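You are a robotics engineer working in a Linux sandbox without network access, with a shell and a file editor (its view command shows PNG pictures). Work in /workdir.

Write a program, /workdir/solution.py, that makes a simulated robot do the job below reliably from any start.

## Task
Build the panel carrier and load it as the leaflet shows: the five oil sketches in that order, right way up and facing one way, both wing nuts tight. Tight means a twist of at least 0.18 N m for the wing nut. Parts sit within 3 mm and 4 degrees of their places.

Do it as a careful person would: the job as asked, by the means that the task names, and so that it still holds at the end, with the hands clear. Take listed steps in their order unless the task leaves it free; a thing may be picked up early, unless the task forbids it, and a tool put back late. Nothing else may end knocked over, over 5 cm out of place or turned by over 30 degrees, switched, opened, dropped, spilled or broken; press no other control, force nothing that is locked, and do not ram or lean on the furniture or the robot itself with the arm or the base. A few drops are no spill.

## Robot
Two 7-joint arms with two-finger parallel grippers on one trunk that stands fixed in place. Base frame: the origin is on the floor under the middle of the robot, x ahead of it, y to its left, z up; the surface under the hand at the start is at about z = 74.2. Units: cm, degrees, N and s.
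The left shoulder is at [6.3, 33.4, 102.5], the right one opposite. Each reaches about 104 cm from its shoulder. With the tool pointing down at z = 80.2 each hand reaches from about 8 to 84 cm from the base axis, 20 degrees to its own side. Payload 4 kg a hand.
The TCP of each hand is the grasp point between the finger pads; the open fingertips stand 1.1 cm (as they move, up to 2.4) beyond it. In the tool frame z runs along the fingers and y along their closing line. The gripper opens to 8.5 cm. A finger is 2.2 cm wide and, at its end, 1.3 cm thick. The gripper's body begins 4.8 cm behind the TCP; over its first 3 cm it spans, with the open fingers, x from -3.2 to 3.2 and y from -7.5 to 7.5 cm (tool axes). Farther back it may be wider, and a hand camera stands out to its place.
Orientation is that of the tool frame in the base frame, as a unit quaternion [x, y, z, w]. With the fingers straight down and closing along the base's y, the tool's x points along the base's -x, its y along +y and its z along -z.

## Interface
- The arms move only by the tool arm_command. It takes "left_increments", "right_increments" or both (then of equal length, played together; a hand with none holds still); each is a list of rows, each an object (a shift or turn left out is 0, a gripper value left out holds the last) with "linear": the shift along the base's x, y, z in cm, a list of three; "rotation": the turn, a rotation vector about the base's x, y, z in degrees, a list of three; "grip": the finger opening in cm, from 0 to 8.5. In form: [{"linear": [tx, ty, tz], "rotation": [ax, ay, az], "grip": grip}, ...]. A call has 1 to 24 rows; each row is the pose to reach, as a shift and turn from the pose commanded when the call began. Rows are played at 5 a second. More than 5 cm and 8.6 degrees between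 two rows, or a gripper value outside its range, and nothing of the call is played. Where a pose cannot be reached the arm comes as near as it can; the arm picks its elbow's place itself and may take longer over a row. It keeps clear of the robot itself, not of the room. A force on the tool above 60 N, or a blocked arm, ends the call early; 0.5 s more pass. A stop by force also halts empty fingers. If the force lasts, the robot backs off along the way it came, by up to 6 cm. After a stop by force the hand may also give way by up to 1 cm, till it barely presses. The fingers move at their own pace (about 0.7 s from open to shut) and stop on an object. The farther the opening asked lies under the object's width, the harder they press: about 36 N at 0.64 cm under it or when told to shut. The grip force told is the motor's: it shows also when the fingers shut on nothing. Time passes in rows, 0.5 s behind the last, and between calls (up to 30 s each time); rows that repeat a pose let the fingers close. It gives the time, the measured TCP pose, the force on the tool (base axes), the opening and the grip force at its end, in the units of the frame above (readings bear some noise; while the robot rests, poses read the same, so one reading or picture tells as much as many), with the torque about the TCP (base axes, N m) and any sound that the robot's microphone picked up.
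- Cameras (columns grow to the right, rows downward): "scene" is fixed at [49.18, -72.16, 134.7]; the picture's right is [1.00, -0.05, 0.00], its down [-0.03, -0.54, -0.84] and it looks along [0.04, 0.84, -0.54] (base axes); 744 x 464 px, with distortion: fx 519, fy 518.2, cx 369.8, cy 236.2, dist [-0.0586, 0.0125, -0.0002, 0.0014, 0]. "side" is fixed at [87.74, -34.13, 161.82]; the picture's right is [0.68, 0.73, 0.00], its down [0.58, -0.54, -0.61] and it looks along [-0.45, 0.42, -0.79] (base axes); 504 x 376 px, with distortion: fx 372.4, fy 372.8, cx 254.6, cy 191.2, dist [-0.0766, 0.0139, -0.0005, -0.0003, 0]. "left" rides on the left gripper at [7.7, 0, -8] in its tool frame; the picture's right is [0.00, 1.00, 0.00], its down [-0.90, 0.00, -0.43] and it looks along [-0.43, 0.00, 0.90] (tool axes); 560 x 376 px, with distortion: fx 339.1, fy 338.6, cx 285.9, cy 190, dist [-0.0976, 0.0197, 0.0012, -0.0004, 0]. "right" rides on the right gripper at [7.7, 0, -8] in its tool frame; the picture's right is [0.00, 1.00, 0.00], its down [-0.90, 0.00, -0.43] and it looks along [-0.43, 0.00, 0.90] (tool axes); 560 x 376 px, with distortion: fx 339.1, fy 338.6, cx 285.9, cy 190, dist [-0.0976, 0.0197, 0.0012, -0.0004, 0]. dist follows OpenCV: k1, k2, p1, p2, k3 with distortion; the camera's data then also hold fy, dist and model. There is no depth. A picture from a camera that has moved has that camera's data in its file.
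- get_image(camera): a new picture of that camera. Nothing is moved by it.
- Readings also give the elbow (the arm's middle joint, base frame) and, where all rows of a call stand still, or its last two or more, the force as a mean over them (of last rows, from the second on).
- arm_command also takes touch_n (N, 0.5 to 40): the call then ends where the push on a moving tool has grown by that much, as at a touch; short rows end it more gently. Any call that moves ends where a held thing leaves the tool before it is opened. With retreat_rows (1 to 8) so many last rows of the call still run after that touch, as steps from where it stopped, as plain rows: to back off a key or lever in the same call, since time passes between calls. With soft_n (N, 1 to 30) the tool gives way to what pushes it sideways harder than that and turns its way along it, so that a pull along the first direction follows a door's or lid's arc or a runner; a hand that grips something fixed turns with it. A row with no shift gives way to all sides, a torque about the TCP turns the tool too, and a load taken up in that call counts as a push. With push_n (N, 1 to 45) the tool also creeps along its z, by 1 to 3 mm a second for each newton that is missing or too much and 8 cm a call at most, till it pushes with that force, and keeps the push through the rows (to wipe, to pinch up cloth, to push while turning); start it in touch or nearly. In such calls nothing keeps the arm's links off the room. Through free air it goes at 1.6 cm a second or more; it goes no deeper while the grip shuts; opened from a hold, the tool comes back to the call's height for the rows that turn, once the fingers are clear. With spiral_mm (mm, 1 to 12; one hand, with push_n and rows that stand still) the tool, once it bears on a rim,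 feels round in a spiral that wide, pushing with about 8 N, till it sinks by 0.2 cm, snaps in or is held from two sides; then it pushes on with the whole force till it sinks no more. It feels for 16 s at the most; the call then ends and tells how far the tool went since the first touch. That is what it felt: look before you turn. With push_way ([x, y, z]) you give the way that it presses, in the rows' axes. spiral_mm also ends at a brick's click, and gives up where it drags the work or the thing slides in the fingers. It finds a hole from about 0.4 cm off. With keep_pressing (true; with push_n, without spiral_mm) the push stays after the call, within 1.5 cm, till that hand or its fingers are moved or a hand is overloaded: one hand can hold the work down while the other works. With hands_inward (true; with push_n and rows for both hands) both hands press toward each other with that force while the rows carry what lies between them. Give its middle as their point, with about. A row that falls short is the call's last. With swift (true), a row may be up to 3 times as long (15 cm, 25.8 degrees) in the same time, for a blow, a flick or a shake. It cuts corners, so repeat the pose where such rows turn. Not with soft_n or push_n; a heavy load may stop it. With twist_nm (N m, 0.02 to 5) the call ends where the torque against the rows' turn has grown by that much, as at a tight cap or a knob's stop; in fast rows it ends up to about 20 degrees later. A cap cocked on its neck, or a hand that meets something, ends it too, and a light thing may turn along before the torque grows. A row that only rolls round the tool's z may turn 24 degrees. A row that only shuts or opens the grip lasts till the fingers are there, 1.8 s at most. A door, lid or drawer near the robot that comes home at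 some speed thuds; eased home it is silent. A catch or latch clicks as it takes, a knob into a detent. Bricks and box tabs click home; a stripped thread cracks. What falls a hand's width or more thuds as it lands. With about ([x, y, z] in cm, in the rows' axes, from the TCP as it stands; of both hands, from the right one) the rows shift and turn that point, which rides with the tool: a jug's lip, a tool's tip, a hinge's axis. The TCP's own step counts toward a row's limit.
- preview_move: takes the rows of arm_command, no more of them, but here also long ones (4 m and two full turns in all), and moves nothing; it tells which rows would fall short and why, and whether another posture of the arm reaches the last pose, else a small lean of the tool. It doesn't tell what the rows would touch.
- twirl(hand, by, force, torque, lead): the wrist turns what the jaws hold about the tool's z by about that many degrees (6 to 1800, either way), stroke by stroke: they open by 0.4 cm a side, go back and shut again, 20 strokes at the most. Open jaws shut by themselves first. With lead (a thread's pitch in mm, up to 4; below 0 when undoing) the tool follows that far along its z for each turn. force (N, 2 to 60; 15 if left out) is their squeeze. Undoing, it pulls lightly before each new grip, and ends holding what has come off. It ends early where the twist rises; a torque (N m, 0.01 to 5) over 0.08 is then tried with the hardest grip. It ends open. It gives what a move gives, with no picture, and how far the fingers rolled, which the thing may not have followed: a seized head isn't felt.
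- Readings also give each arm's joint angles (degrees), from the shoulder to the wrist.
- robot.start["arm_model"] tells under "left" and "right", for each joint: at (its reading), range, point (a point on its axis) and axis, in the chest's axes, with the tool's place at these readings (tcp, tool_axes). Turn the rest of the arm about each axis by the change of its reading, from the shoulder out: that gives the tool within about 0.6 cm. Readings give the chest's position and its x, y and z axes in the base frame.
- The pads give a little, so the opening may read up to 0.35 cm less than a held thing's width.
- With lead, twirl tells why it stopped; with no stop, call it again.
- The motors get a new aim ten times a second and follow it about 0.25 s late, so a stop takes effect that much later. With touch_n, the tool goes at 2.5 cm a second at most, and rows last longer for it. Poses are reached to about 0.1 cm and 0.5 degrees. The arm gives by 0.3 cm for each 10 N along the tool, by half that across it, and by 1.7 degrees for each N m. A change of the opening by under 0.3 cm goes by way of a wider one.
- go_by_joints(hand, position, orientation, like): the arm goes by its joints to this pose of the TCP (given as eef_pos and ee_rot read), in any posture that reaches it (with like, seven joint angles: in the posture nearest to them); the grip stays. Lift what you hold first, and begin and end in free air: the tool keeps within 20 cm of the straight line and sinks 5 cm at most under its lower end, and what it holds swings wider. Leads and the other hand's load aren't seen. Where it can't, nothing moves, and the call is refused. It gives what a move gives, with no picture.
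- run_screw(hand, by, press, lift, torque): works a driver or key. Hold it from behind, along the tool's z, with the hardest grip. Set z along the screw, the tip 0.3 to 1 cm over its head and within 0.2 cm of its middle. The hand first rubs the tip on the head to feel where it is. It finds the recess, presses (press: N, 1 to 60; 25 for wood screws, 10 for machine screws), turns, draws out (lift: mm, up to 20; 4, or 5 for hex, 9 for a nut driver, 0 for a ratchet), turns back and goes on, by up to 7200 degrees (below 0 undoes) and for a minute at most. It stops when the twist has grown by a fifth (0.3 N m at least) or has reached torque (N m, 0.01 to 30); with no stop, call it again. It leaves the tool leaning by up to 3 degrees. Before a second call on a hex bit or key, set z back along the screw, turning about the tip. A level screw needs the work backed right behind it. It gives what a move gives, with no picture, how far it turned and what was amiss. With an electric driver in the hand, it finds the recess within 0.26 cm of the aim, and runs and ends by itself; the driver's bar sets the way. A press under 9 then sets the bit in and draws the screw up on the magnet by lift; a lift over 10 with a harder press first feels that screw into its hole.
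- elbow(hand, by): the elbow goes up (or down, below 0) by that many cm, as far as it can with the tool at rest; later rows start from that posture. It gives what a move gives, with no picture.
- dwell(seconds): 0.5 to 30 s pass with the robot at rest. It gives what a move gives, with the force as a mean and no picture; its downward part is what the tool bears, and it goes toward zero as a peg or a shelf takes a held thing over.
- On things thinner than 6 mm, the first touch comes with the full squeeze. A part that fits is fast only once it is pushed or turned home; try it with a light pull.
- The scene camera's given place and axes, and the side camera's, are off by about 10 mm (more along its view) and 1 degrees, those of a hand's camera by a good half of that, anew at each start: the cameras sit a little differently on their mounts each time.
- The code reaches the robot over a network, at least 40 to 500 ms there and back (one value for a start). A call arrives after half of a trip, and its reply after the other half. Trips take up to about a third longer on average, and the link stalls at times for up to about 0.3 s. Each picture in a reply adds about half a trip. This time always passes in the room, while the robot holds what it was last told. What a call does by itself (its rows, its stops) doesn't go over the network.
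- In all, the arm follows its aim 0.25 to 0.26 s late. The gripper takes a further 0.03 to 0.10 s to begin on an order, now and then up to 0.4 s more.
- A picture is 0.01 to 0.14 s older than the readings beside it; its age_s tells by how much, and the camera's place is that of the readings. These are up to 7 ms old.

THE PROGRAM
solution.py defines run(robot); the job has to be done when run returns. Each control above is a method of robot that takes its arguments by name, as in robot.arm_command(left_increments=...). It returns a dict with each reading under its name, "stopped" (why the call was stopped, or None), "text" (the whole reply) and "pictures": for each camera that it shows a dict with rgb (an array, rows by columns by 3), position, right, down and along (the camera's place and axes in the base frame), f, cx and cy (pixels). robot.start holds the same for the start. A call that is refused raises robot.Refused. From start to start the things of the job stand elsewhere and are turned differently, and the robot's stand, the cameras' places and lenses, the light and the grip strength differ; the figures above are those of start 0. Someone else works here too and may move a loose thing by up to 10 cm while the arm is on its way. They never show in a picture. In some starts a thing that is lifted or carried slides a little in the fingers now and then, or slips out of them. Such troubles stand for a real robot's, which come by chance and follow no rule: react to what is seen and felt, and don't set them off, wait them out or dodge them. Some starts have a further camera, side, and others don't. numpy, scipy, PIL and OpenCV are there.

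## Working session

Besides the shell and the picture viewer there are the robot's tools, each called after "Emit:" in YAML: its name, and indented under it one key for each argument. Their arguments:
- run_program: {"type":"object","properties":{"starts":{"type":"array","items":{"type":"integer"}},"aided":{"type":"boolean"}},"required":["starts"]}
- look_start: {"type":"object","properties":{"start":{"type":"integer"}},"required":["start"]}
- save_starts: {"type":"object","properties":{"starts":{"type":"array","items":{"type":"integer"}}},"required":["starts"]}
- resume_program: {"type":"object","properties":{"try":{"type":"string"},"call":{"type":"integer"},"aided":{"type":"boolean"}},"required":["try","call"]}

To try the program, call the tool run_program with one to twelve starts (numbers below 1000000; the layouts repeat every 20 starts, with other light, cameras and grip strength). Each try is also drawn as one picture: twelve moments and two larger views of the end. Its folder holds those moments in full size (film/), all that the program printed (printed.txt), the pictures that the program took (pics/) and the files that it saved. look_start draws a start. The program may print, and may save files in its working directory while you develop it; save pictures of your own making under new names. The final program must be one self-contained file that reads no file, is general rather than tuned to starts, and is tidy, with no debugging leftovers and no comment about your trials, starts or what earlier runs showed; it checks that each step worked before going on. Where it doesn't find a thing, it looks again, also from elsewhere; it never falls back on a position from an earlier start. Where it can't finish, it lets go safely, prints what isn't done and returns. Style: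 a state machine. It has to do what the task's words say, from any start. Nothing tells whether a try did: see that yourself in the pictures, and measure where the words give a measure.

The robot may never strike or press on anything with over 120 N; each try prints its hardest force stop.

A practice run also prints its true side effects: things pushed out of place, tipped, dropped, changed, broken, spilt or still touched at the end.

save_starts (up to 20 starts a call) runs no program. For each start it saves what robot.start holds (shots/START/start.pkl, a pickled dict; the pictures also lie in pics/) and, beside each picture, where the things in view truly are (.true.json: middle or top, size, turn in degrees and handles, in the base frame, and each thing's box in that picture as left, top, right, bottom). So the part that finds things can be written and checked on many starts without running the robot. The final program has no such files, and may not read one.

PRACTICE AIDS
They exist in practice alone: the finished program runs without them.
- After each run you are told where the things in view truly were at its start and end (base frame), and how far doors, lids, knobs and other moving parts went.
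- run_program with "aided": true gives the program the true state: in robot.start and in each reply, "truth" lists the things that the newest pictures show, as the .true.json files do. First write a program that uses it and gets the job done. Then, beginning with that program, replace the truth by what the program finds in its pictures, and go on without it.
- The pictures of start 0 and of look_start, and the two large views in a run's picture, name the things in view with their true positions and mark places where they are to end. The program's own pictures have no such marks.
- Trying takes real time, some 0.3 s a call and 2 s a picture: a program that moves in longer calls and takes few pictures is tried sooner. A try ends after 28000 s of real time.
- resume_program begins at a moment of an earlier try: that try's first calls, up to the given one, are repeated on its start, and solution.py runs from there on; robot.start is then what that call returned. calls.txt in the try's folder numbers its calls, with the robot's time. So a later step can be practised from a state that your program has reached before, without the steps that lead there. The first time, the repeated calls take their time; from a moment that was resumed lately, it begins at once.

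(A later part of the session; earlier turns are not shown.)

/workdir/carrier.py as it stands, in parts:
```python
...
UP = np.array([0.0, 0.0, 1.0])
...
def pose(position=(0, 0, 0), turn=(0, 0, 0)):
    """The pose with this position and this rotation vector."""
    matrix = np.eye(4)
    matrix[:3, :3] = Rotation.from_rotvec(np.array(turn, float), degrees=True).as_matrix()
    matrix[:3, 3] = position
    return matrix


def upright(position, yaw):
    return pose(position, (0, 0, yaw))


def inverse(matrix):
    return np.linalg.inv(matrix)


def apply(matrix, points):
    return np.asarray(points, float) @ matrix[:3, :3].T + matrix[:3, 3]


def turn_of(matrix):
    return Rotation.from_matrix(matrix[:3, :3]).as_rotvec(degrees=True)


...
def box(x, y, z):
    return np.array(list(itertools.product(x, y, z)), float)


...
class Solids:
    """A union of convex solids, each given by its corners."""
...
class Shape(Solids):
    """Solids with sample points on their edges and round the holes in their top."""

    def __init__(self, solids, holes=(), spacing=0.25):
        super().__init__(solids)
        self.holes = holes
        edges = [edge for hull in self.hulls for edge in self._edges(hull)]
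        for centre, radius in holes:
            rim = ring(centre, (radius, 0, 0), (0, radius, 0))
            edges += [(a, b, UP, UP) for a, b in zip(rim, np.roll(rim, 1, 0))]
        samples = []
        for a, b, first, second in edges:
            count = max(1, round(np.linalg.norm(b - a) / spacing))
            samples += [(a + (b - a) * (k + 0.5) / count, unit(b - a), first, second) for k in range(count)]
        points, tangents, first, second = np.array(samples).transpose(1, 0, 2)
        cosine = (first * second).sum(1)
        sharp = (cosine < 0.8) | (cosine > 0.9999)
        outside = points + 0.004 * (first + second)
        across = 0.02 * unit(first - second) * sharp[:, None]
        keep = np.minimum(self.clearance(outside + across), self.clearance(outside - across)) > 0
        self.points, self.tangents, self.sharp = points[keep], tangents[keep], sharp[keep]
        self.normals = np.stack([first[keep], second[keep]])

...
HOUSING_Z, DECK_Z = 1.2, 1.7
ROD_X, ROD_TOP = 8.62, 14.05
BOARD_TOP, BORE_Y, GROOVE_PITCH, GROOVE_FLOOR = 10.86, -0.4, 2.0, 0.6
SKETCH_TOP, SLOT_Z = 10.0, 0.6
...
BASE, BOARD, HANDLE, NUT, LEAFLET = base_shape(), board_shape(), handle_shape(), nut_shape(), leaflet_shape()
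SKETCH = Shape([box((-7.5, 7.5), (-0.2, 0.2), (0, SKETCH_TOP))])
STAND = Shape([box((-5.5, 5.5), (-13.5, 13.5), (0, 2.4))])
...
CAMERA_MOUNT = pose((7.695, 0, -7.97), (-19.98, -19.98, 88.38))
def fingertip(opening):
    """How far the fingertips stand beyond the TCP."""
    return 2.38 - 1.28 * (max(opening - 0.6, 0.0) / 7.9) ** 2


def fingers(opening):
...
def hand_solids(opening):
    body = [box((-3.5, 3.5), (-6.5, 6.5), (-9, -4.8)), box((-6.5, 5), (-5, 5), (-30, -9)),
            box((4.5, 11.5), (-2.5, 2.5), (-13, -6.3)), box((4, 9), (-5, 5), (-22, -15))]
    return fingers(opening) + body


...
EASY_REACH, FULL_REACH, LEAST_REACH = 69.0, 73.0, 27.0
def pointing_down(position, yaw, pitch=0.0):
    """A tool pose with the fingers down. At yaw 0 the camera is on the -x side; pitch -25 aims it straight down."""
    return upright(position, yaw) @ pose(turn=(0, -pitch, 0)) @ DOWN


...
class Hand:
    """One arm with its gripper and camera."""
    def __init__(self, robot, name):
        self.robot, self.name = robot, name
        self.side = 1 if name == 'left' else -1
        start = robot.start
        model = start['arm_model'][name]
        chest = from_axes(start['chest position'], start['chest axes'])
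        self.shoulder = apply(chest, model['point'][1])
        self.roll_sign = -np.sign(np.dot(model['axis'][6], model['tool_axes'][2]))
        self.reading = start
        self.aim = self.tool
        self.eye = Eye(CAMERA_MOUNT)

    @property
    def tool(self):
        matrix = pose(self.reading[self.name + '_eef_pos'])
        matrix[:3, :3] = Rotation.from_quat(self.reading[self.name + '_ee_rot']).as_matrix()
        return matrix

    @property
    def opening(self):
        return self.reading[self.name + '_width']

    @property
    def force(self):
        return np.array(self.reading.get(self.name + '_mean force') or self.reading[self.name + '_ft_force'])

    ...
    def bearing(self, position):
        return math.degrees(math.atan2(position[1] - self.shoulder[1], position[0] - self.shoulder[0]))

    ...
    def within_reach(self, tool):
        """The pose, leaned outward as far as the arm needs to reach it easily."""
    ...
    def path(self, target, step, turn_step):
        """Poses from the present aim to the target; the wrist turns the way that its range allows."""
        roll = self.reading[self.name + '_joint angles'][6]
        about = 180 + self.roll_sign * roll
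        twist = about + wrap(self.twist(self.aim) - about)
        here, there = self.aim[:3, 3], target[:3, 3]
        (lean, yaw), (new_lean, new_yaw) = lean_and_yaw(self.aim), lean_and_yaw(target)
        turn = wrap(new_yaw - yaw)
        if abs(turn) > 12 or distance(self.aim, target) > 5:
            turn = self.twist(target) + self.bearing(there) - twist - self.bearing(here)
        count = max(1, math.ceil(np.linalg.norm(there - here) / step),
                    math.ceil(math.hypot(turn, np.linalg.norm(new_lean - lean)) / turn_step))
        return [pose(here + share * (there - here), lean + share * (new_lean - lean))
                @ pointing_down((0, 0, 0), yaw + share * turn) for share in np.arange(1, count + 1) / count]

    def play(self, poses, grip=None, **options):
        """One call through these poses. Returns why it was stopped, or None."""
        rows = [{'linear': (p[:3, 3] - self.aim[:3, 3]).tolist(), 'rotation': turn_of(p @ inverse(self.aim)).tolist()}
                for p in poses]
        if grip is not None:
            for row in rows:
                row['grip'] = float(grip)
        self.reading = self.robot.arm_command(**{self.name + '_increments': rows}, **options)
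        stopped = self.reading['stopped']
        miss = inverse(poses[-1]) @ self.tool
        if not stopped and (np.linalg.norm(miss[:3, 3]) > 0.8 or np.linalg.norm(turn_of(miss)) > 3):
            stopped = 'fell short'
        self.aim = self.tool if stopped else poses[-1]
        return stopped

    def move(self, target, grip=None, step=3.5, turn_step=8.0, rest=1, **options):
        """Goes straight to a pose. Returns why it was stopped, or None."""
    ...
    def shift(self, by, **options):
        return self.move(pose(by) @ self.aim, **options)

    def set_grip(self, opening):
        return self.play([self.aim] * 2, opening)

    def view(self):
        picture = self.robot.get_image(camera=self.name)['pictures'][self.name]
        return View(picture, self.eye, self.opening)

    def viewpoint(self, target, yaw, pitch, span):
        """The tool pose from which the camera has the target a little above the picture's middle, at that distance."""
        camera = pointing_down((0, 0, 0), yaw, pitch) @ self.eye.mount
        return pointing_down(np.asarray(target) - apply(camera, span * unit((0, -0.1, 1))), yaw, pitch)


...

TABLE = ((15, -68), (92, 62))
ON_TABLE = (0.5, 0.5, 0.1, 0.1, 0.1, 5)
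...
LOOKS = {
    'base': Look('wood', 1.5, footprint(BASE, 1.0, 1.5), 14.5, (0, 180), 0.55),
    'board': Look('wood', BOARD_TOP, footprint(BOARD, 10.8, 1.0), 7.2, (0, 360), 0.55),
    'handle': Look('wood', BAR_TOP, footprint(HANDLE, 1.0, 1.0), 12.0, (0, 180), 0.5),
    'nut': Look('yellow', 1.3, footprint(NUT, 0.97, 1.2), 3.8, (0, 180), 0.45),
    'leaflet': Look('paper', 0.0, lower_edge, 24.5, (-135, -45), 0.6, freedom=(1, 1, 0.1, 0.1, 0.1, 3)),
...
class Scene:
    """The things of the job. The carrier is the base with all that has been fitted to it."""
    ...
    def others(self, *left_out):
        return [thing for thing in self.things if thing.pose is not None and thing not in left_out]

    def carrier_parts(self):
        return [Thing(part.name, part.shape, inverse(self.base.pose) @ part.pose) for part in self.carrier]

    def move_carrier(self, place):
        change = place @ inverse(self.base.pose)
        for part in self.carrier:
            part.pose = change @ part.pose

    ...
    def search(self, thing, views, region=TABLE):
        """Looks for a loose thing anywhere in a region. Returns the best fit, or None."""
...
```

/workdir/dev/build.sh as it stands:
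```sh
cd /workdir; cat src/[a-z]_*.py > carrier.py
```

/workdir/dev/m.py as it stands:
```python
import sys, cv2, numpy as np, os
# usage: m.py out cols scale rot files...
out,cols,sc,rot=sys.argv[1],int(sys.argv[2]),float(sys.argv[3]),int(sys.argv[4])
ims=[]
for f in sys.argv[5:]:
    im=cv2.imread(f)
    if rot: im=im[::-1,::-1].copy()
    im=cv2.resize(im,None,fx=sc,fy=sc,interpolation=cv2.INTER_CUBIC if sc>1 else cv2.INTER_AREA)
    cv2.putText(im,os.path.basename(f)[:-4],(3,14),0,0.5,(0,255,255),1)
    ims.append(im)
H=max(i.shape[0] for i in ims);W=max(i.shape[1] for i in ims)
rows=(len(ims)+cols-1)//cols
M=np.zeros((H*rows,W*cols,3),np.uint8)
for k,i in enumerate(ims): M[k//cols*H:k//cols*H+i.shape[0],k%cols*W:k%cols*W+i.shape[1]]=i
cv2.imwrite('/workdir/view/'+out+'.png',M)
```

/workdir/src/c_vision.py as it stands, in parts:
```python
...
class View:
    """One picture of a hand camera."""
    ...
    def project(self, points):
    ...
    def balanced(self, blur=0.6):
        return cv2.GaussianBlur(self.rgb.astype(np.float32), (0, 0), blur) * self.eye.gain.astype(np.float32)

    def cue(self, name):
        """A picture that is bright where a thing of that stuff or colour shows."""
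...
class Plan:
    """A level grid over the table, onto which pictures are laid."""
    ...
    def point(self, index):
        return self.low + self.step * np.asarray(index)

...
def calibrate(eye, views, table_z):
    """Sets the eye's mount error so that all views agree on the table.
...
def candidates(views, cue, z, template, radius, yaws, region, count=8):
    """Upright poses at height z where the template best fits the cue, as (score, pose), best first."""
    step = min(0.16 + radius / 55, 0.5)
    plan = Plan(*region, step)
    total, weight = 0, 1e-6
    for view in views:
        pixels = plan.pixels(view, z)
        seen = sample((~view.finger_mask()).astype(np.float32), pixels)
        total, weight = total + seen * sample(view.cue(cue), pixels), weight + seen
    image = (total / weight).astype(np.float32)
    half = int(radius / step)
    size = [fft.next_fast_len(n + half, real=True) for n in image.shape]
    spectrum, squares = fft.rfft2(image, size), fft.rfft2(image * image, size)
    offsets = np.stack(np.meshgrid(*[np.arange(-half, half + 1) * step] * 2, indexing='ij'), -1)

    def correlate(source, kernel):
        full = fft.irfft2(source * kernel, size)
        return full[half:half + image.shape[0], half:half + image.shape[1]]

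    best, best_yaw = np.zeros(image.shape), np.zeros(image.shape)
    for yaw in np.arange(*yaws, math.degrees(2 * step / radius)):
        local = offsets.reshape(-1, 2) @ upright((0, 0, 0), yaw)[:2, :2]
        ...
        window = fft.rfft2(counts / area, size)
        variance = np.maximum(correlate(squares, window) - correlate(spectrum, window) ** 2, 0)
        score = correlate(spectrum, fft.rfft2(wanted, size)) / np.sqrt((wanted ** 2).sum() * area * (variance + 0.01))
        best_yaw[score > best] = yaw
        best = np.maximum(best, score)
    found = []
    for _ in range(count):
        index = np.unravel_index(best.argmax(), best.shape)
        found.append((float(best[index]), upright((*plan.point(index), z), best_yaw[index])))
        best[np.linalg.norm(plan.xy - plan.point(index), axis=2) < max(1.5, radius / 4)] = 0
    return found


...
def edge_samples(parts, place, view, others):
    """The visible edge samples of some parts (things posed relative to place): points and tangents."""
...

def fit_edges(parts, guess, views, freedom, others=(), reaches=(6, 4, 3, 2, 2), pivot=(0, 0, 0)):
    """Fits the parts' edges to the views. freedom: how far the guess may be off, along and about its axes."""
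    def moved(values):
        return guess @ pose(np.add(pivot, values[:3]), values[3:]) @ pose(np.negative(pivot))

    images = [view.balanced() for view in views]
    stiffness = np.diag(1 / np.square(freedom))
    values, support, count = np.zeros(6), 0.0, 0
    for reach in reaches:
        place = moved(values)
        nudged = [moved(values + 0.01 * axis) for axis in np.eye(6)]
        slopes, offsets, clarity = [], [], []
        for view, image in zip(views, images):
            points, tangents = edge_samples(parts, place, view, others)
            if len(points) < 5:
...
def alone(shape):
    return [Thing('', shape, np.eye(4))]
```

```bash
cd /workdir; python - <<'E'
s=open('src/c_vision.py').read()
s=s.replace('''    plan = Plan(*region, step)
    total''','''    plan = Plan(np.subtract(region[0], radius), np.add(region[1], radius), step)
    total''')
s=s.replace('''    size = [fft.next_fast_len(n + half, real=True) for n in image.shape]''','''    size = [fft.next_fast_len(n, real=True) for n in image.shape]''')
s=s.replace('''        full = fft.irfft2(source * kernel, size)
        return full[half:half + image.shape[0], half:half + image.shape[1]]

    best, best_yaw = np.zeros(image.shape), np.zeros(image.shape)
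''','''        return fft.irfft2(source * kernel, size)[2 * half:image.shape[0], 2 * half:image.shape[1]]

    centres = plan.xy[half:-half, half:-half]
    best, best_yaw = np.zeros((2, *centres.shape[:2]))
''')
s=s.replace('''upright((*plan.point(index), z), best_yaw[index])))
        best[np.linalg.norm(plan.xy - plan.point(index), axis=2)''','''upright((*centres[index], z), best_yaw[index])))
        best[np.linalg.norm(centres - centres[index], axis=2)''')
open('src/c_vision.py','w').write(s)
s=open('src/e_scene.py').read()
s=s.replace("TABLE = ((15, -68), (92, 62))","TABLE = ((18, -58), (84, 55))")
open('src/e_scene.py','w').write(s)

s=open('src/d_hand.py').read()
s=s.replace('''        self.reading = start
        self.aim = self.tool
''','''        self.reading, self.bias = start, np.eye(4)
        self.aim = self.read_pose()
''')
s=s.replace('''    @property
    def tool(self):
        matrix = pose(self.reading[self.name + '_eef_pos'])
        matrix[:3, :3] = Rotation.from_quat(self.reading[self.name + '_ee_rot']).as_matrix()
        return matrix
''','''    def read_pose(self):
        matrix = pose(self.reading[self.name + '_eef_pos'])
        matrix[:3, :3] = Rotation.from_quat(self.reading[self.name + '_ee_rot']).as_matrix()
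        return matrix

    @property
    def tool(self):
        """The tool's pose as read, less the small bias that the last picture's camera pose showed."""
        return self.read_pose() @ self.bias
''')
s=s.replace('''        return View(picture, self.eye, self.opening)
''','''        view = View(picture, self.eye, self.opening)
        bias = inverse(self.read_pose()) @ view.tool
        if np.linalg.norm(bias[:3, 3]) < 0.2 and np.linalg.norm(turn_of(bias)) < 0.5:
            self.bias = bias
        return view
''')
open('src/d_hand.py','w').write(s)
E
cat > src/f_job.py <<'E'


# ---------------------------------------------------------------- choosing a hand and a grasp

ORDER = ('purple', 'blue', 'green', 'yellow', 'red')
HALF_TURN = upright((0, 0, 0), 180)
# (point on the table, twist, pitch, distance) for the left hand; the right one takes the mirror image.
SURVEY = [((54, 14), 40, -3, 47), ((44, 30), 100, -25, 44), ((46, 14), 140, 5, 32), ((50, 16), 180, -25, 45),
          ((44, 26), 220, 0, 32), ((46, 6), 260, -25, 44), ((52, 24), 320, -10, 36)]


class Grip:
    """How a kind of part is held: its width, the opening to come down with, and the height of the fingertips."""

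    def __init__(self, width, opening, tips, pitches=(0,), overhang=None):
        self.width, self.opening, self.tips, self.pitches, self.overhang = width, opening, tips, pitches, overhang

    def grasps(self):
        """Tool poses in the part's frame, with a cost. The camera stands at least as far out as the overhang."""
        for pitch, half_turns in itertools.product(self.pitches, (0, 1)):
            tool = pointing_down((0, 0, 0), 0, pitch)
            tool[:3, 3] = -apply(tool, (0, 0, fingertip(self.width))) + self.tips * UP
            if self.overhang:
                tool[0, 3] -= max(0.0, self.overhang + apply(tool, CAMERA_MOUNT[:3, 3])[0])
            yield upright((0, 0, 0), 180 * half_turns) @ tool, abs(pitch) / 5


GRIPS = {
    BOARD: Grip(2.4, 4.2, BOARD_TOP - 3.4, (0, 15, -10)),
    SKETCH: Grip(0.4, 2.2, SKETCH_TOP - 1.6, (0, 12, 24, -12), overhang=8.8),
    HANDLE: Grip(3.0, 4.8, 0.2, overhang=9.4),
    NUT: Grip(1.7, 3.2, 0.2),
}
HAND_SHAPES = {shape: Shape(hand_solids(grip.opening), spacing=0.7) for shape, grip in GRIPS.items()}


def lifted(place, height):
    return pose((0, 0, height)) @ place


def strain(hand, tool):
    """How ill a pose suits an arm; infinite where the arm cannot take it."""
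    stretch, twist = hand.stretch(tool), abs(hand.twist(tool) - 180)
    if not LEAST_REACH < stretch < FULL_REACH or twist > 162:
        return math.inf
    return max(0, stretch - 62) ** 2 / 25 + max(0, 38 - stretch) ** 2 / 25 + (twist / 130) ** 4


class Transfer:
    """Taking a part to its seat (a pose in the base's frame) with a hand and a grasp (a pose in the part's frame)."""

    def __init__(self, part, seat, hand, grasp, cost):
        self.part, self.seat, self.hand, self.grasp, self.cost = part, seat, hand, grasp, cost


# ---------------------------------------------------------------- the job

class Setback(Exception):
    """A step did not work out."""


class Job:
    def __init__(self, robot):
        self.robot = robot
        self.hands = [Hand(robot, name) for name in ('right', 'left')]
        self.scene = Scene(74.2)
        self.transfer = None

    def note(self, *words):
        pass

    # ------------------------------------------------------------ moving about

    def park(self, hand):
        position = (32, 55 * hand.side, 110)
        if np.linalg.norm(hand.aim[:3, 3] - position) > 3:
            twist = np.clip(180 + hand.roll_sign * hand.reading[hand.name + '_joint angles'][6], 90, 270)
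            self.travel(hand, pointing_down(position, hand.bearing(position) + twist))

    def overhead(self, hand, tool, load):
        """The pose over this one at which the hand and its load (points in the tool frame) clear everything."""
        tops = [apply(thing.pose, thing.shape.corners)[:, 2].max()
                for thing in self.scene.others(self.scene.leaflet, self.held(hand))]
        level = max(tops + [self.scene.table_z + ROD_TOP]) + 2.0
        for _ in range(2):
            tool = hand.within_reach(lifted(tool, max(0.0, level - apply(tool, load)[:, 2].min())))
        return tool

    def held(self, hand):
        transfer = self.transfer
        return transfer.part if transfer and transfer.hand is hand and self.holding else None

    holding = False

    def travel(self, hand, target, grip=None):
        """Goes up, across and down to a pose."""
        load = np.vstack(fingers(hand.opening))
        if self.held(hand):
            load = np.vstack([load, apply(inverse(self.transfer.grasp), self.transfer.part.shape.corners)])
        for goal in (self.overhead(hand, hand.aim, load), self.overhead(hand, target, load)):
            if not np.allclose(goal, hand.aim, atol=0.01) and not np.allclose(goal, target, atol=0.01):
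                self.expect(hand.move(goal, rest=0))
        self.expect(hand.move(target, grip, step=2.5, rest=2))

    @staticmethod
    def expect(stopped):
        if stopped:
            raise Setback(f'a move was stopped: {stopped}')

    def take_over(self, hand):
        """Gets the other hand out of the way."""
        for other in self.hands:
            if other is not hand:
                self.park(other)

    # ------------------------------------------------------------ planning

    def plan(self, part, seats):
        """The easiest transfer of a part to one of the seats, or None."""
        scene, options = self.scene, []
        for seat, hand, (grasp, cost) in itertools.product(seats, self.hands, GRIPS[part.shape].grasps()):
            take, put = part.pose @ grasp, scene.base.pose @ seat @ grasp
            entry = self.entry_height(part) - seat[2, 3]
            cost += max(strain(hand, lifted(take, h)) for h in (0, 4)) + strain(hand, lifted(put, entry + 0.8))
            options.append(Transfer(part, seat, hand, grasp, cost))
        for option in options:
            if option.cost < math.inf:
                room = scene.room(HAND_SHAPES[part.shape], part.pose @ option.grasp, part)
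                option.cost += 10 * max(0.0, 1.0 - room) if room > 0.1 else 100
        best = min(options, key=lambda option: option.cost)
        return best if best.cost < math.inf else None

    @staticmethod
    def entry_height(part):
        """The height over the table at which a part's foot first meets the carrier."""
        return HOUSING_Z + BOARD_TOP if part.shape is SKETCH else ROD_TOP

    # ------------------------------------------------------------ states

    def survey(self):
        views, heights = [], []
        for hand in self.hands:
            self.take_over(hand)
            way = -np.sign(hand.roll_sign * hand.reading[hand.name + '_joint angles'][6])
            own = []
            for (x, y), twist, pitch, span in sorted(SURVEY, key=lambda stop: way * hand.side * stop[1]):
                target = (x, y * hand.side, self.scene.table_z)
                yaw = hand.bearing(target) + 180 + hand.side * (twist - 180)
                self.expect(hand.move(hand.within_reach(hand.viewpoint(target, yaw, pitch, span)), rest=2))
                own.append(hand.view())
            result = calibrate(hand.eye, own, self.scene.table_z)
            self.note('calibration', hand.name, result)
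            heights.append(result[0])
            views += own
        self.scene.table_z = float(np.mean(heights))
        for thing in self.scene.things:
            fit = self.scene.search(thing, views)
            thing.pose = fit.pose
            self.note('found', thing.name, fit.pose, fit.support)
        if self.scene.base.pose[:3, 1] @ self.scene.sketches[ORDER[0]].pose[:3, 1] < 0:
            self.scene.base.pose = self.scene.base.pose @ HALF_TURN
        return 'choose'

    def free_seats(self, seats):
        base = self.scene.base
        return [seat for seat in seats if all(np.linalg.norm((base.pose @ seat - part.pose)[:3, 3]) > 0.6
                                              for part in self.scene.carrier)]

    def choose(self):
        scene = self.scene
        boards = [board for board in scene.boards if board not in scene.carrier]
        sketches = [colour for colour in ORDER if scene.sketches[colour] not in scene.carrier]
        nuts = [nut for nut in scene.nuts if nut not in scene.carrier]
        if boards:
            seats = self.free_seats([upright((side * (ROD_X + BORE_Y), 0, HOUSING_Z), side * 90) for side in (-1, 1)])
            pairings = [[self.plan(board, [seat]) for board, seat in zip(boards, order)]
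                        for order in itertools.permutations(seats)]
            self.transfer = min(pairings, key=lambda pairing: sum(t.cost if t else 1000 for t in pairing))[0]
        elif sketches:
            y = (2 - ORDER.index(sketches[0])) * GROOVE_PITCH
            self.transfer = self.plan(scene.sketches[sketches[0]], [pose((0, y, DECK_Z))])
        elif scene.handle not in scene.carrier:
            self.transfer = self.plan(scene.handle, [upright((0, 0, HOUSING_Z + BOARD_TOP), yaw) for yaw in (0, 180)])
        else:
            return None
        self.note('transfer', self.transfer.part.name, self.transfer.hand.name, self.transfer.seat, self.transfer.grasp, self.transfer.cost)
        return 'pick'

    def pick(self):
        scene, transfer = self.scene, self.transfer
        hand, part, grip = transfer.hand, transfer.part, GRIPS[transfer.part.shape]
        self.take_over(hand)
        over = part.shape.high[2] - grip.tips + 1.5
        self.travel(hand, hand.within_reach(lifted(part.pose @ transfer.grasp, over + 7)), grip.opening)
        views = []
        for height in (over, None):
            views.append(hand.view())
            fit = fit_edges(alone(part.shape), part.pose, views, LOOKS[part.name].freedom, scene.others(part))
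            self.note('pick fit', inverse(part.pose) @ fit.pose, fit.support, fit.count)
            if fit.support < 0.4:
                raise Setback(f'the {part.name} is not where it was')
            part.pose = fit.pose
            if height:
                self.expect(hand.move(lifted(part.pose @ transfer.grasp, height), rest=2))
        take = part.pose @ transfer.grasp
        self.expect(hand.move(lifted(take, over - 0.8), rest=0))
        self.expect(hand.move(take, step=0.5, touch_n=4))
        hand.set_grip(0)
        self.note('gripped', hand.opening, hand.reading[hand.name + '_grasp_force'], inverse(take) @ hand.tool)
        if not -0.4 < hand.opening - grip.width < 0.2:
            raise Setback(f'the fingers did not close on the {part.name}')
        self.holding = True
        transfer.grasp = inverse(part.pose) @ hand.tool
        self.expect(hand.shift((0, 0, 2.5), step=1.0))
        return 'carry'

    def see_held(self, view):
        """Measures how the part lies in the fingers."""
        transfer = self.transfer
        part = transfer.part
        pivot = apply(transfer.grasp, (0, 0, 1.5))
        fit = fit_edges(alone(part.shape), view.tool @ inverse(transfer.grasp), [view], (0.1, 0.05, 0.1, 0.3, 1, 0.3),
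                        pivot=pivot, reaches=(8, 6, 4, 3, 2, 2))
        self.note('held', transfer.grasp @ inverse(view.tool) @ fit.pose, fit.support, fit.count)
        transfer.grasp = inverse(fit.pose) @ view.tool
        view.fingers = Solids(view.fingers.solids + [apply(inverse(transfer.grasp), s) for s in part.shape.solids])

    def see_carrier(self, views):
        scene = self.scene
        fit = fit_edges(scene.carrier_parts(), scene.base.pose, views, ON_TABLE,
                        scene.others(self.transfer.part, *scene.carrier))
        self.note('carrier', inverse(scene.base.pose) @ fit.pose, fit.support, fit.count)
        if fit.support < 0.4:
            raise Setback('the carrier is not where it was')
        scene.move_carrier(fit.pose)

    def seat_pose(self, height):
        """The tool's pose with the part's foot over its seat, at that height over the table."""
        transfer = self.transfer
        return lifted(self.scene.base.pose @ transfer.seat, height - transfer.seat[2, 3]) @ transfer.grasp

    def carry(self):
        hand, part = self.transfer.hand, self.transfer.part
        views = []
        aside = {BOARD: (-7, 0, 0), SKETCH: (0, 4, 0), HANDLE: (0, 4, 0), NUT: (-4, 0, 0)}[part.shape]
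        self.travel(hand, hand.within_reach(self.seat_pose(ROD_TOP + 2) @ pose(aside)))
        for height in (self.entry_height(part) + 0.6, None):
            views.append(hand.view())
            self.see_held(views[-1])
            self.see_carrier(views)
            if height:
                self.expect(hand.move(self.seat_pose(ROD_TOP + 2), rest=0))
                self.expect(hand.move(self.seat_pose(height), step=1.0, rest=2))
        return 'insert'

    def misfit(self):
        """The part's pose in the frame of its seat."""
        transfer = self.transfer
        return inverse(self.scene.base.pose @ transfer.seat) @ transfer.hand.tool @ inverse(transfer.grasp)

    def insert(self):
        transfer = self.transfer
        hand, part = transfer.hand, transfer.part
        entry = self.entry_height(part)
        for attempt in range(8):
            want = self.seat_pose(entry + 0.25)
            error = self.misfit()
            self.note('align', error)
            if attempt and np.abs(error[:2, 3]).max() < 0.04 and np.abs(turn_of(error)).max() < 0.4:
                break
            hand.move(want @ inverse(hand.tool) @ hand.aim, rest=1)
        stopped = hand.shift((0, 0, -1.2), step=0.15, touch_n=2.5)
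        self.note('down', stopped, self.misfit(), hand.force)
        if stopped:
            stopped = hand.play([hand.aim] * 4, push_n=8, spiral_mm=3)
            self.note('spiral', stopped, self.misfit(), hand.force, hand.reading['text'][:300])
        stopped = hand.shift((0, 0, -self.misfit()[2, 3] - 0.3), step=0.5, touch_n=6)
        self.note('home', stopped, self.misfit(), hand.force)
        if self.misfit()[2, 3] > 0.25:
            raise Setback('not seated')
        return 'release'

    def release(self):
        scene, transfer = self.scene, self.transfer
        hand, part, grip = transfer.hand, transfer.part, GRIPS[transfer.part.shape]
        hand.set_grip(0.9 if part.shape is SKETCH else grip.opening)
        self.holding = False
        part.pose = scene.base.pose @ transfer.seat
        scene.carrier.append(part)
        self.expect(hand.shift((0, 0, part.shape.high[2] - grip.tips + 3), step=1.0))
        return 'choose'

    def run(self, state='survey'):
        while state:
            state = getattr(self, state)()


def run(robot):
    Job(robot).run()
E
cat > dev/devrun.py <<'E'
"""Development wrapper: logs, counts calls and pickles the job at each state."""
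import sys, pickle, os, time, traceback
sys.path.insert(0,'/workdir')
import carrier as C
import numpy as np
np.set_printoptions(precision=2,suppress=True,linewidth=220)
class Counting:
    def __init__(s,robot,n=0): s._r=robot; s.n=n; s.start=robot.start; s.Refused=robot.Refused; s.t=0; s.pics=0
    def __getattr__(s,k):
        f=getattr(s._r,k)
        def g(**kw):
            r=f(**kw); s.n+=1; s.t=r.get('t',s.t); s.pics+=k=='get_image'
            return r
        return g
    def __reduce__(s): return (int,(0,))
def fmt(w):
    if isinstance(w,np.ndarray) and w.shape==(4,4): return '['+' '.join(f'{v:.2f}' for v in w[:3,3])+' | '+' '.join(f'{v:.1f}' for v in C.turn_of(w))+']'
    if isinstance(w,float): return f'{w:.2f}'
    return str(w)
LOG=None; R=None; T0=time.time()
def note(self,*w):
    print(f'{R.n} p{R.pics}',*map(fmt,w),file=LOG,flush=True)
C.Job.note=note
def shape_names(): return {id(v):k for k,v in vars(C).items() if isinstance(v,C.Shape)}
class P(pickle.Pickler):
    def persistent_id(s,o): return shape_names().get(id(o)) if isinstance(o,C.Shape) else None
class U(pickle.Unpickler):
    def persistent_load(s,k): return getattr(C,k)
def load(f): return U(open(f,'rb')).load()
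def main(robot,resume=None,hook=None):
    global LOG,R
    LOG=open('log.txt','w'); R=Counting(robot); state='survey'
    if resume:
        job,state,R.n=load(resume); job.robot=R
        for h in job.hands: h.robot=R
    else: job=C.Job(R)
    for name in C.Job.STATES if hasattr(C.Job,'STATES') else ['survey','choose','pick','carry','insert','release']:
        def wrap(f,name=name):
            def g(self):
                for h in self.hands: h.reading={k:v for k,v in h.reading.items() if k!='pictures'}
                P(open(f's{R.n:04d}_{name}.pkl','wb')).dump((self,name,R.n))
                note(self,'==',name,f't={R.t:.0f} real={time.time()-T0:.0f}')
                return f(self)
            return g
        setattr(C.Job,name,wrap(getattr(C.Job,name)))
    try:
        if hook: hook(job,state)
        else: job.run(state)
    except Exception:
        traceback.print_exc(file=LOG); LOG.flush()
    note(job,'== end',f't={R.t:.0f} real={time.time()-T0:.0f}')
E
cat > solution.py <<'E'
import sys
sys.path.insert(0,'/workdir/dev')
import devrun
def run(robot):
    devrun.main(robot)
E
cat > dev/log.sh <<'E'
d=$(ls -d /workdir/runs/* | tail -1); echo $d; cat $d/log.txt | cut -c1-${1:-260}
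E
sh dev/build.sh; python -c "import carrier"
```

```text
(no output)
```

Emit:
run_program:
  starts: [1]

```text
start 1: the program ran to its end; ended at 266 s after 123 calls; force stops 0; side effects: sketch blue is still touched; picture: runs/008_start1/film.png
truly, at the start (base frame, cm): carrier base middle [45.4, -1.4, 81.3], turned -64.0 degrees; grooved end board middle [36.0, 27.0, 79.6], turned 64.0 degrees; grooved end board middle [36.7, 36.2, 79.6], turned -109.0 degrees; purple oil sketch middle [44.6, -23.6, 79.8], turned -99.0 degrees; blue oil sketch middle [55.7, -25.4, 79.8], turned -99.0 degrees; green oil sketch middle [39.1, -22.8, 79.8], turned -99.0 degrees; yellow oil sketch middle [61.2, -26.2, 79.8], turned -99.0 degrees; red oil sketch middle [50.2, -24.5, 79.8], turned -99.0 degrees; carrying handle middle [52.5, 31.5, 76.7], turned -90.0 degrees; wing nut middle [62.2, 14.0, 75.3], turned -51.0 degrees; wing nut middle [61.5, -13.1, 75.3], turned -37.0 degrees; slotted drying stand middle [50.2, -24.5, 75.4], turned -99.0 degrees; leaflet middle [81.7, 0.9, 87.5], turned -79.0 degrees
truly, at the end (base frame, cm): carrier base middle [45.5, -1.3, 81.3], turned -63.0 degrees; grooved end board middle [41.8, 6.1, 81.0], turned 116.0 degrees; grooved end board middle [49.1, -8.6, 81.0], turned -63.0 degrees; purple oil sketch middle [49.0, 0.5, 81.0], turned -64.0 degrees; blue oil sketch middle [47.2, -0.3, 90.4], turned -64.0 degrees; green oil sketch middle [39.1, -22.8, 79.8], turned -99.0 degrees; yellow oil sketch middle [61.2, -26.2, 79.8], turned -99.0 degrees; red oil sketch middle [50.2, -24.5, 79.8], turned -99.0 degrees; carrying handle middle [52.5, 31.5, 76.7], turned -90.0 degrees; wing nut middle [62.2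, 14.0, 75.3], turned -51.0 degrees; wing nut middle [61.5, -13.1, 75.3], turned -37.0 degrees; slotted drying stand middle [50.2, -24.5, 75.4], turned -99.0 degrees; leaflet middle [81.7, 0.9, 87.5], turned -79.0 degrees
```

```bash
sh /workdir/dev/log.sh
```

```text
/workdir/runs/008_start1
0 p0 == survey t=0 real=0
15 p7 calibration right (74.1642073646227, 0.023134246382987556)
30 p14 calibration left (74.20162032590264, 0.0175734333197326)
30 p14 found base [45.48 -1.35 74.20 | -0.4 0.2 115.8] 0.84
30 p14 found board [35.99 27.02 74.22 | -0.2 0.1 153.9] 0.82
30 p14 found board [36.70 36.22 74.16 | 0.1 -0.0 -19.1] 0.76
30 p14 found handle [52.52 31.45 74.24 | -0.1 0.0 89.8] 0.87
30 p14 found leaflet [72.56 -0.69 74.28 | 0.0 0.0 -79.4] 0.85
30 p14 found red [50.21 -24.54 74.81 | 0.2 -0.2 -99.1] 0.63
30 p14 found yellow [61.24 -26.28 74.71 | -0.1 0.2 -99.0] 0.75
30 p14 found green [39.09 -22.70 74.72 | -0.1 0.1 -99.1] 0.61
30 p14 found blue [55.86 -25.45 74.95 | 0.9 -1.0 -98.9] 0.60
30 p14 found purple [44.58 -23.55 74.79 | -0.4 0.4 -99.0] 0.68
30 p14 found nut [61.54 -13.13 74.20 | -0.0 -0.0 142.6] 0.78
30 p14 found nut [62.17 13.98 74.28 | -0.0 -0.0 129.1] 0.68
30 p14 == choose t=64 real=84
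30 p14 transfer board left [-8.22 0.00 1.20 | 0.0 0.0 -90.0] [-0.00 0.00 9.77 | 0.0 180.0 0.0] 1.02
30 p14 == pick t=64 real=84
32 p15 pick fit [0.07 0.01 -0.05 | 0.0 -0.0 -0.0] 0.81 339
34 p16 pick fit [0.01 -0.00 0.03 | -0.0 -0.0 -0.0] 0.82 627
37 p16 gripped 2.39 33.70 [0.07 -0.07 0.09 | -0.1 0.0 -0.1]
38 p16 == carry t=105 real=108
42 p17 held [-0.01 -0.08 0.01 | -0.2 0.2 0.1] 0.71 187
42 p17 carrier [-0.02 -0.08 0.03 | 0.0 0.0 0.5] 0.90 431
45 p18 held [0.01 -0.00 0.00 | -0.0 -0.0 0.0] 0.72 187
45 p18 carrier [0.02 0.02 -0.00 | 0.0 -0.0 -0.0] 0.87 788
45 p18 == insert t=114 real=120
45 p18 align [-0.13 0.10 13.40 | 0.2 0.1 0.1]
46 p18 align [-0.12 0.06 13.08 | -0.2 -0.1 0.1]
47 p18 align [0.14 0.06 13.12 | -0.2 -0.1 -0.0]
48 p18 align [-0.10 0.04 13.11 | 0.3 0.2 0.1]
49 p18 align [-0.04 0.15 13.11 | -0.1 0.0 -0.4]
50 p18 align [0.02 0.05 13.05 | 0.0 -0.1 0.1]
51 p18 align [-0.02 0.13 13.09 | 0.0 -0.1 0.1]
52 p18 align [-0.02 0.13 13.11 | 0.0 -0.1 0.1]
54 p18 down None [-0.02 0.04 11.90 | 0.1 -0.0 -0.4] [ 0.   0.1 -1.8]
56 p18 home stopped in row 14 (left hand): the force on the tool changed by as much as was asked; the commanded pose now lies on the row's line, as far along as the tool got [-0.07 -0.05 0.10 | -0.0 0.1 -0.1] [-0.1  0.9  0.2]
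56 p18 == release t=135 real=140
58 p18 == choose t=139 real=143
58 p18 transfer board left [8.22 0.00 1.20 | 0.0 0.0 90.0] [0.00 -0.00 9.77 | -180.0 0.0 0.0] 1.66
58 p18 == pick t=139 real=143
61 p19 pick fit [-0.01 -0.03 0.03 | -0.0 0.0 -0.1] 0.84 339
63 p20 pick fit [-0.01 -0.01 0.01 | -0.0 -0.0 0.1] 0.83 625
66 p20 gripped 2.38 34.00 [0.11 0.12 -0.06 | 0.1 0.1 -0.3]
67 p20 == carry t=154 real=157
71 p21 held [-0.02 -0.07 -0.01 | 0.5 -0.0 -0.1] 0.78 188
71 p21 carrier [-0.06 0.06 -0.02 | 0.0 0.0 -0.1] 0.82 853
74 p22 held [-0.00 0.00 -0.03 | 0.1 -0.0 0.0] 0.90 188
74 p22 carrier [-0.02 0.02 0.01 | 0.1 0.0 0.0] 0.82 1846
74 p22 == insert t=165 real=171
74 p22 align [-0.00 -0.15 13.48 | 0.0 0.1 0.1]
75 p22 align [0.02 -0.02 13.14 | 0.0 0.1 0.1]
76 p22 down None [-0.04 -0.04 11.82 | -0.0 -0.0 0.1] [ 0.2  1.3 -2.1]
78 p22 home None [-0.02 0.08 0.01 | 0.1 0.1 0.1] [-0.9  0.5  4. ]
78 p22 == release t=177 real=183
80 p22 == choose t=182 real=188
80 p22 transfer purple right [0.00 4.00 1.70 | 0.0 0.0 0.0] [-1.10 0.00 10.78 | 0.0 180.0 0.0] 0.18
80 p22 == pick t=182 real=188
86 p23 pick fit [0.06 0.04 -0.01 | 0.4 -0.0 -0.3] 0.83 301
88 p24 pick fit [0.06 0.00 -0.06 | 0.0 0.0 0.0] 0.76 382
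91 p24 gripped 0.41 30.30 [0.32 -0.02 -0.07 | 0.0 -0.1 -0.1]
92 p24 == carry t=208 real=210
96 p25 held [0.04 0.02 -0.06 | -0.0 0.0 -0.1] 0.72 122
96 p25 carrier [0.00 0.04 -0.00 | -0.1 0.3 -0.1] 0.90 1195
99 p26 held [-0.05 -0.04 -0.03 | -0.1 0.2 -0.0] 0.83 122
99 p26 carrier [-0.03 0.02 0.03 | 0.0 0.2 -0.0] 0.92 1984
99 p26 == insert t=218 real=224
99 p26 align [-0.35 0.11 10.88 | -0.2 0.1 0.5]
100 p26 align [-0.01 0.01 10.59 | -0.1 0.1 -0.0]
101 p26 down None [0.00 -0.03 9.45 | -0.1 0.1 -0.0] [-0.1  0.5  0.1]
102 p26 home None [0.07 -0.05 -0.10 | -0.1 0.1 -0.0] [-1.3 -1.2  4.5]
102 p26 == release t=228 real=236
104 p26 == choose t=232 real=239
104 p26 transfer blue right [0.00 2.00 1.70 | 0.0 0.0 0.0] [-1.10 0.00 10.78 | 0.0 180.0 0.0] 0.21
104 p26 == pick t=232 real=240
107 p27 pick fit [0.09 -0.07 0.00 | -0.6 -0.0 -0.6] 0.81 300
109 p28 pick fit [-0.04 -0.03 -0.12 | -0.2 -0.0 0.1] 0.80 466
112 p28 gripped 0.39 30.00 [0.29 -0.05 0.00 | -0.2 0.2 -0.2]
113 p28 == carry t=246 real=252
116 p29 held [-0.12 -0.03 -0.04 | -0.0 0.2 -0.1] 0.93 124
116 p29 carrier [0.01 -0.01 -0.00 | 0.1 -0.1 0.0] 0.91 1079
119 p30 held [0.26 0.06 -0.01 | 0.4 -1.4 -0.0] 0.95 124
119 p30 carrier [0.02 0.01 -0.01 | 0.1 0.0 -0.0] 0.91 1825
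119 p30 == insert t=256 real=266
119 p30 align [-0.05 0.28 10.98 | 0.2 -1.3 0.2]
120 p30 align [-0.01 0.03 10.60 | 0.3 -0.1 0.2]
121 p30 down stopped in row 5 (right hand): the force on the tool changed by as much as was asked; the commanded pose now lies on the row's line, as far along as the tool got [-0.05 0.03 10.30 | 0.2 -0.0 0.2] [-0.1  0.   0.3]
122 p30 spiral stopped in row 4 (right hand): it sank and bears again, or is held from two sides; the commanded pose is now the measured one [0.27 0.04 9.66 | 0.5 1.1 0.1] [ 0.95 -2.17  5.93] t: 264.1
left_eef_pos: [31.86, 54.88, 110.19]
left_ee_rot: [0.587, 0.809, -0.001, -0.001]
left_ft_force: [0.3, 0.4, 0.8]
left_mean force: [0.06, -0.1, -0.05]
left_wrist_torque: [-0.02, 0.01, 0.04]
left_width: 4.23
left_grasp_force: 0.1
left_joint angles: [-0.8, 3.4, 42.6, 93.5, -2.1, 84.1, -64.5]
le
123 p30 home stopped in row 3 (right hand): the force on the tool changed by as much as was asked; the commanded pose now lies on the row's line, as far along as the tool got [0.36 0.09 9.51 | 0.5 1.0 -0.1] [-0.6 -1.7 -0.2]
Traceback (most recent call last):
  File "/workdir/dev/devrun.py", line 48, in main
    else: job.run(state)
          ~~~~~~~^^^^^^^
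  File "/workdir/carrier.py", line 1128, in run
    state = getattr(self, state)()
  File "/workdir/dev/devrun.py", line 43, in g
    return f(self)
  File "/workdir/carrier.py", line 1113, in insert
    raise Setback('not seated')
carrier.Setback: not seated
123 p30 == end t=266 real=276
```

```bash
cd /workdir; d=runs/008_start1; ls $d/pics | grep png | tail -14 | tr '\n' ' '; python dev/m.py a 3 1 1 $(ls $d/pics/*.png | tail -14 | sed -n '1p;2p;5p;6p;7p;8p;12p;13p;14p')
```

```text
053_left.png 056_left.png 076_left.png 078_left.png 088_left.png 092_left.png 107_right.png 109_right.png 118_right.png 121_right.png 131_right.png 133_right.png 141_right.png 144_right.png 
```

View /workdir/view/a.png

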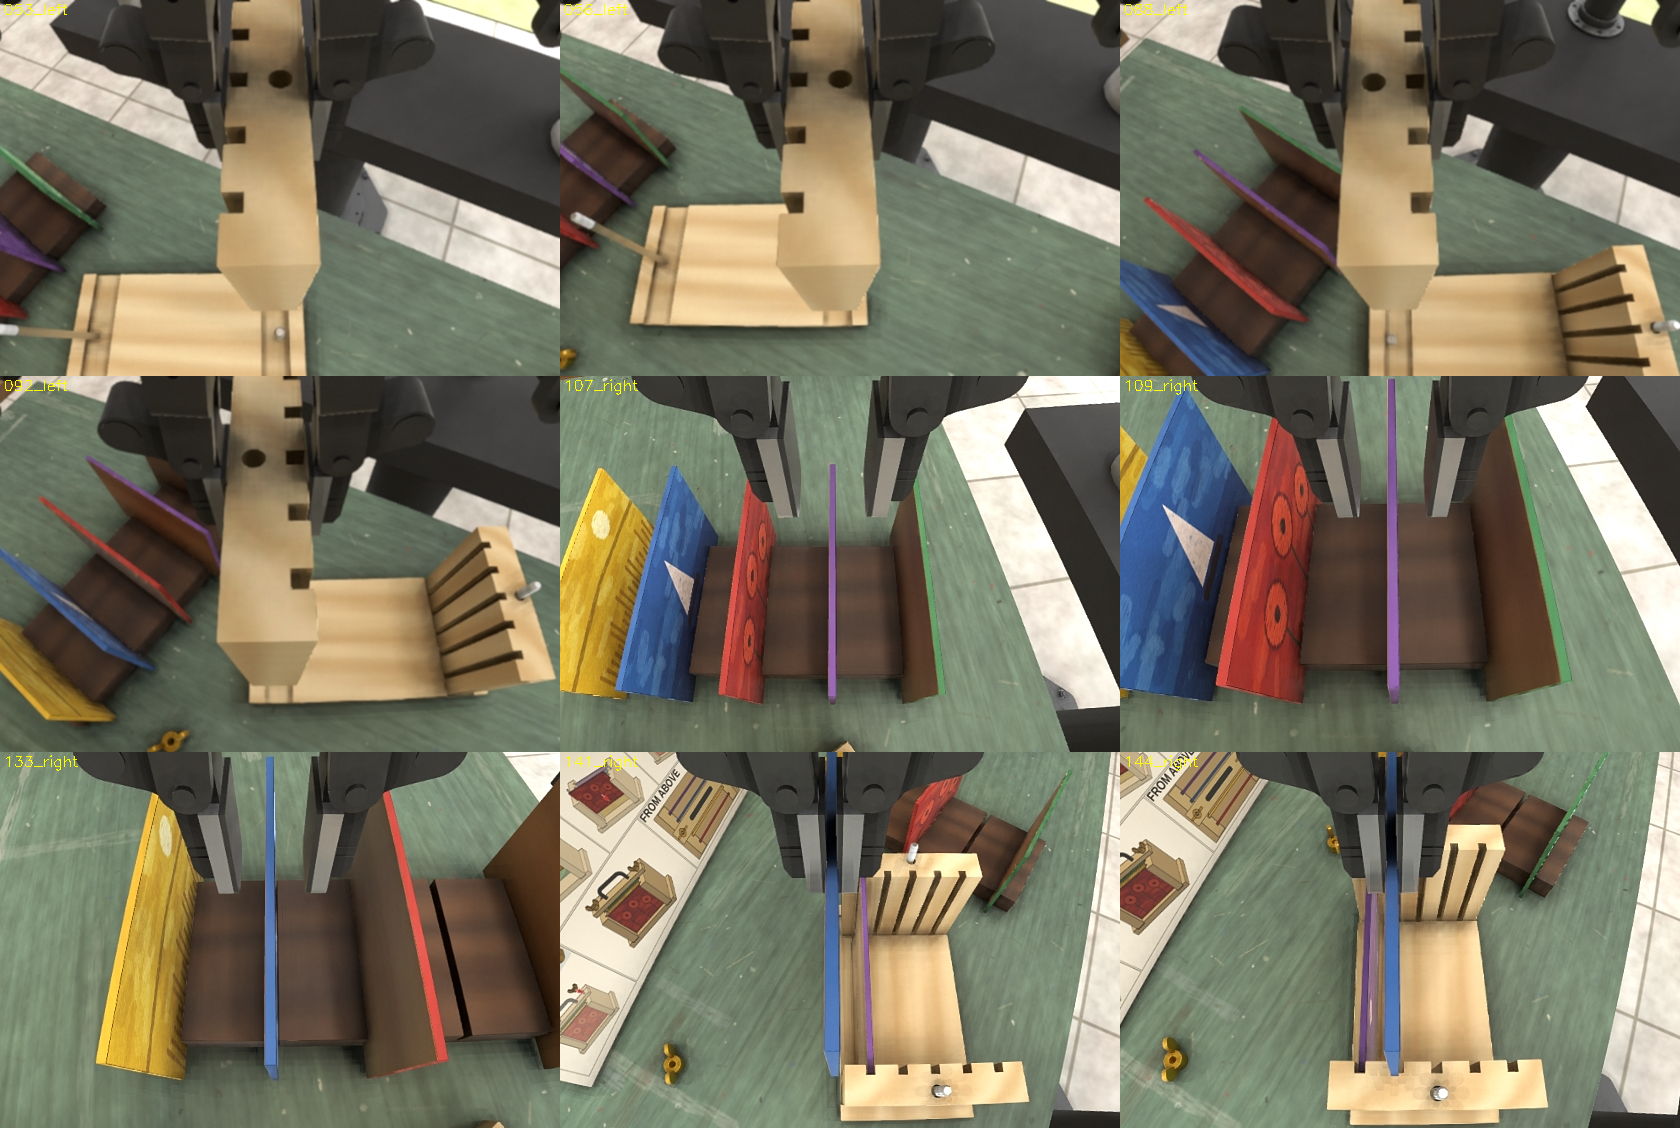

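```bash
cd /workdir; cat runs/008_start1/pics/144_right.json | head -c 700; echo; python - <<'E'
s=open('src/a_geometry.py').read()
s=s.replace("def __init__(self, solids, holes=(), spacing=0.25):","def __init__(self, solids, holes=(), spacing=0.25, least=1):")
s=s.replace("count = max(1, round(","count = max(least, round(")
open('src/a_geometry.py','w').write(s)
s=open('src/b_parts.py').read()
s=s.replace("SKETCH = Shape([box((-7.5, 7.5), (-0.2, 0.2), (0, SKETCH_TOP))])","SKETCH = Shape([box((-7.5, 7.5), (-0.2, 0.2), (0, SKETCH_TOP))], least=6)")
open('src/b_parts.py','w').write(s)
s=open('src/c_vision.py').read()
s=s.replace('''pivot=(0, 0, 0)):
    """Fits the parts' edges to the views. freedom: how far the guess may be off, along and about its axes."""''','''pivot=(0, 0, 0), colour=None):
    """Fits the parts' edges to the views. freedom: how far the guess may be off, along and about its axes.

    With a colour, all that is not of that colour is dimmed first.
    """''')
s=s.replace("    images = [view.balanced() for view in views]\n","    images = [view.balanced() * (0.3 + 0.7 * view.cue(colour)[..., None] if colour else 1) for view in views]\n")
open('src/c_vision.py','w').write(s)
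s=open('src/d_hand.py').read()
s=s.replace("        self.aim = self.read_pose()\n","")
s=s.replace("        self.aim = self.tool if stopped else poses[-1]\n","")
s=s.replace('''        rows = [{'linear': (p[:3, 3] - self.aim[:3, 3]).tolist(), 'rotation': turn_of(p @ inverse(self.aim)).tolist()}''','''        tool = self.tool
        rows = [{'linear': (p[:3, 3] - tool[:3, 3]).tolist(), 'rotation': turn_of(p @ inverse(tool)).tolist()}''')
s=s.replace("self.aim","self.tool").replace("present aim","present one")
open('src/d_hand.py','w').write(s)
E
sh dev/build.sh; cat > dev/lv.py <<'E'
import sys, json, glob
sys.path[:0]=['/workdir','/workdir/dev']
from carrier import *
import devrun
from devrun import fmt, load
def rundir(n): return glob.glob(f'/workdir/runs/{n:03d}_*')[0]
def state(n,call):
    return load(sorted(glob.glob(f'{rundir(n)}/s{call:04d}_*.pkl'))[-1])[0]
def pics(n): return sorted(glob.glob(rundir(n)+'/pics/*.png'),key=lambda f:int(f.split('/')[-1].split('_')[0]))
def view(f,job,opening):
    d=json.load(open(f[:-4]+'.json')); d['rgb']=cv2.imread(f)[...,::-1]
    return View(d,[h for h in job.hands if h.name in f.split('/')[-1]][0].eye,opening)
def draw(v,parts,place,others=(),sc=2,im=None,col=(0,0,255)):
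    if im is None: im=cv2.resize(v.rgb[...,::-1],None,fx=sc,fy=sc,interpolation=cv2.INTER_CUBIC)
    p,_=edge_samples(parts,place,v,others)
    for q in (v.project(apply(place,p))+.5)*sc-.5: cv2.circle(im,(int(round(q[0])),int(round(q[1]))),1,col,-1)
    return im
E
cd dev; cat > t1.py <<'E'
from lv import *
P=pics(8)
for call,ks in((92,(-6,-5)),(113,(-2,-1))):
    job=state(8,call); tr=job.transfer
    for k in ks:
        v=view(P[k],job,0.4)
        for d in (pose(),pose((.3,0,0)),pose((-.3,0,0)),pose((0,0,9),(0,2,0))@pose((0,0,-9)),pose((0,0,9),(0,-2,0))@pose((0,0,-9))):
            g=v.tool@inverse(tr.grasp)
            f=fit_edges(alone(SKETCH),g@d,[v],(0.1,0.05,0.1,0.3,1,0.3),pivot=apply(tr.grasp,(0,0,1.5)),reaches=(12,8,6,4,3,2,2),colour=tr.part.name)
            print(P[k][-13:],fmt(inverse(g)@f.pose),round(f.support,2),f.count)
E
python t1.py
```

```text
{"position": [43.29, 7.92, 105.76], "right": [0.8948, 0.4464, 0.0047], "down": [0.4021, -0.8106, 0.4258], "along": [0.1939, -0.3791, -0.9048], "f": 339.1, "cx": 285.9, "cy": 190.0, "fy": 338.6, "dist": [-0.0976, 0.0197, 0.0012, -0.0004, 0], "model": "radial", "age_s": 0.109}
118_right.png [0.40 0.01 -0.04 | 0.1 -1.3 -0.2] 0.81 130
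118_right.png [0.10 0.02 -0.12 | 0.2 1.3 -0.2] 0.68 128
118_right.png [0.41 0.02 -0.01 | 0.2 -1.6 -0.2] 0.83 130
118_right.png [0.05 0.02 -0.07 | 0.1 1.3 -0.2] 0.68 128
118_right.png [0.43 0.02 -0.07 | 0.2 -1.6 -0.2] 0.84 130
121_right.png [0.44 0.01 -0.01 | 0.1 -1.3 -0.2] 0.78 130
121_right.png [0.40 0.02 -0.04 | 0.1 -0.6 -0.1] 0.79 128
121_right.png [0.46 0.02 0.01 | 0.1 -1.7 -0.2] 0.76 130
121_right.png [0.15 0.01 -0.06 | 0.0 0.9 -0.2] 0.73 128
121_right.png [0.49 0.02 -0.05 | 0.1 -1.7 -0.2] 0.76 130
141_right.png [-0.05 -0.02 -0.12 | 0.1 0.8 -0.3] 0.82 130
141_right.png [-0.07 -0.02 -0.12 | 0.2 1.3 -0.3] 0.82 130
141_right.png [-0.02 -0.02 -0.11 | 0.2 0.4 -0.3] 0.82 130
141_right.png [-0.08 -0.02 -0.07 | 0.1 1.2 -0.3] 0.82 130
141_right.png [0.11 0.00 -0.12 | 0.2 -0.4 -0.2] 0.82 130
144_right.png [0.20 0.01 -0.06 | 0.3 -0.7 -0.2] 0.82 130
144_right.png [0.02 -0.00 -0.12 | 0.2 1.1 -0.2] 0.78 130
144_right.png [0.21 0.01 -0.04 | 0.3 -1.0 -0.2] 0.82 130
144_right.png [0.00 -0.00 -0.06 | 0.2 0.9 -0.2] 0.75 130
144_right.png [0.23 0.01 -0.10 | 0.3 -1.0 -0.2] 0.84 130
```

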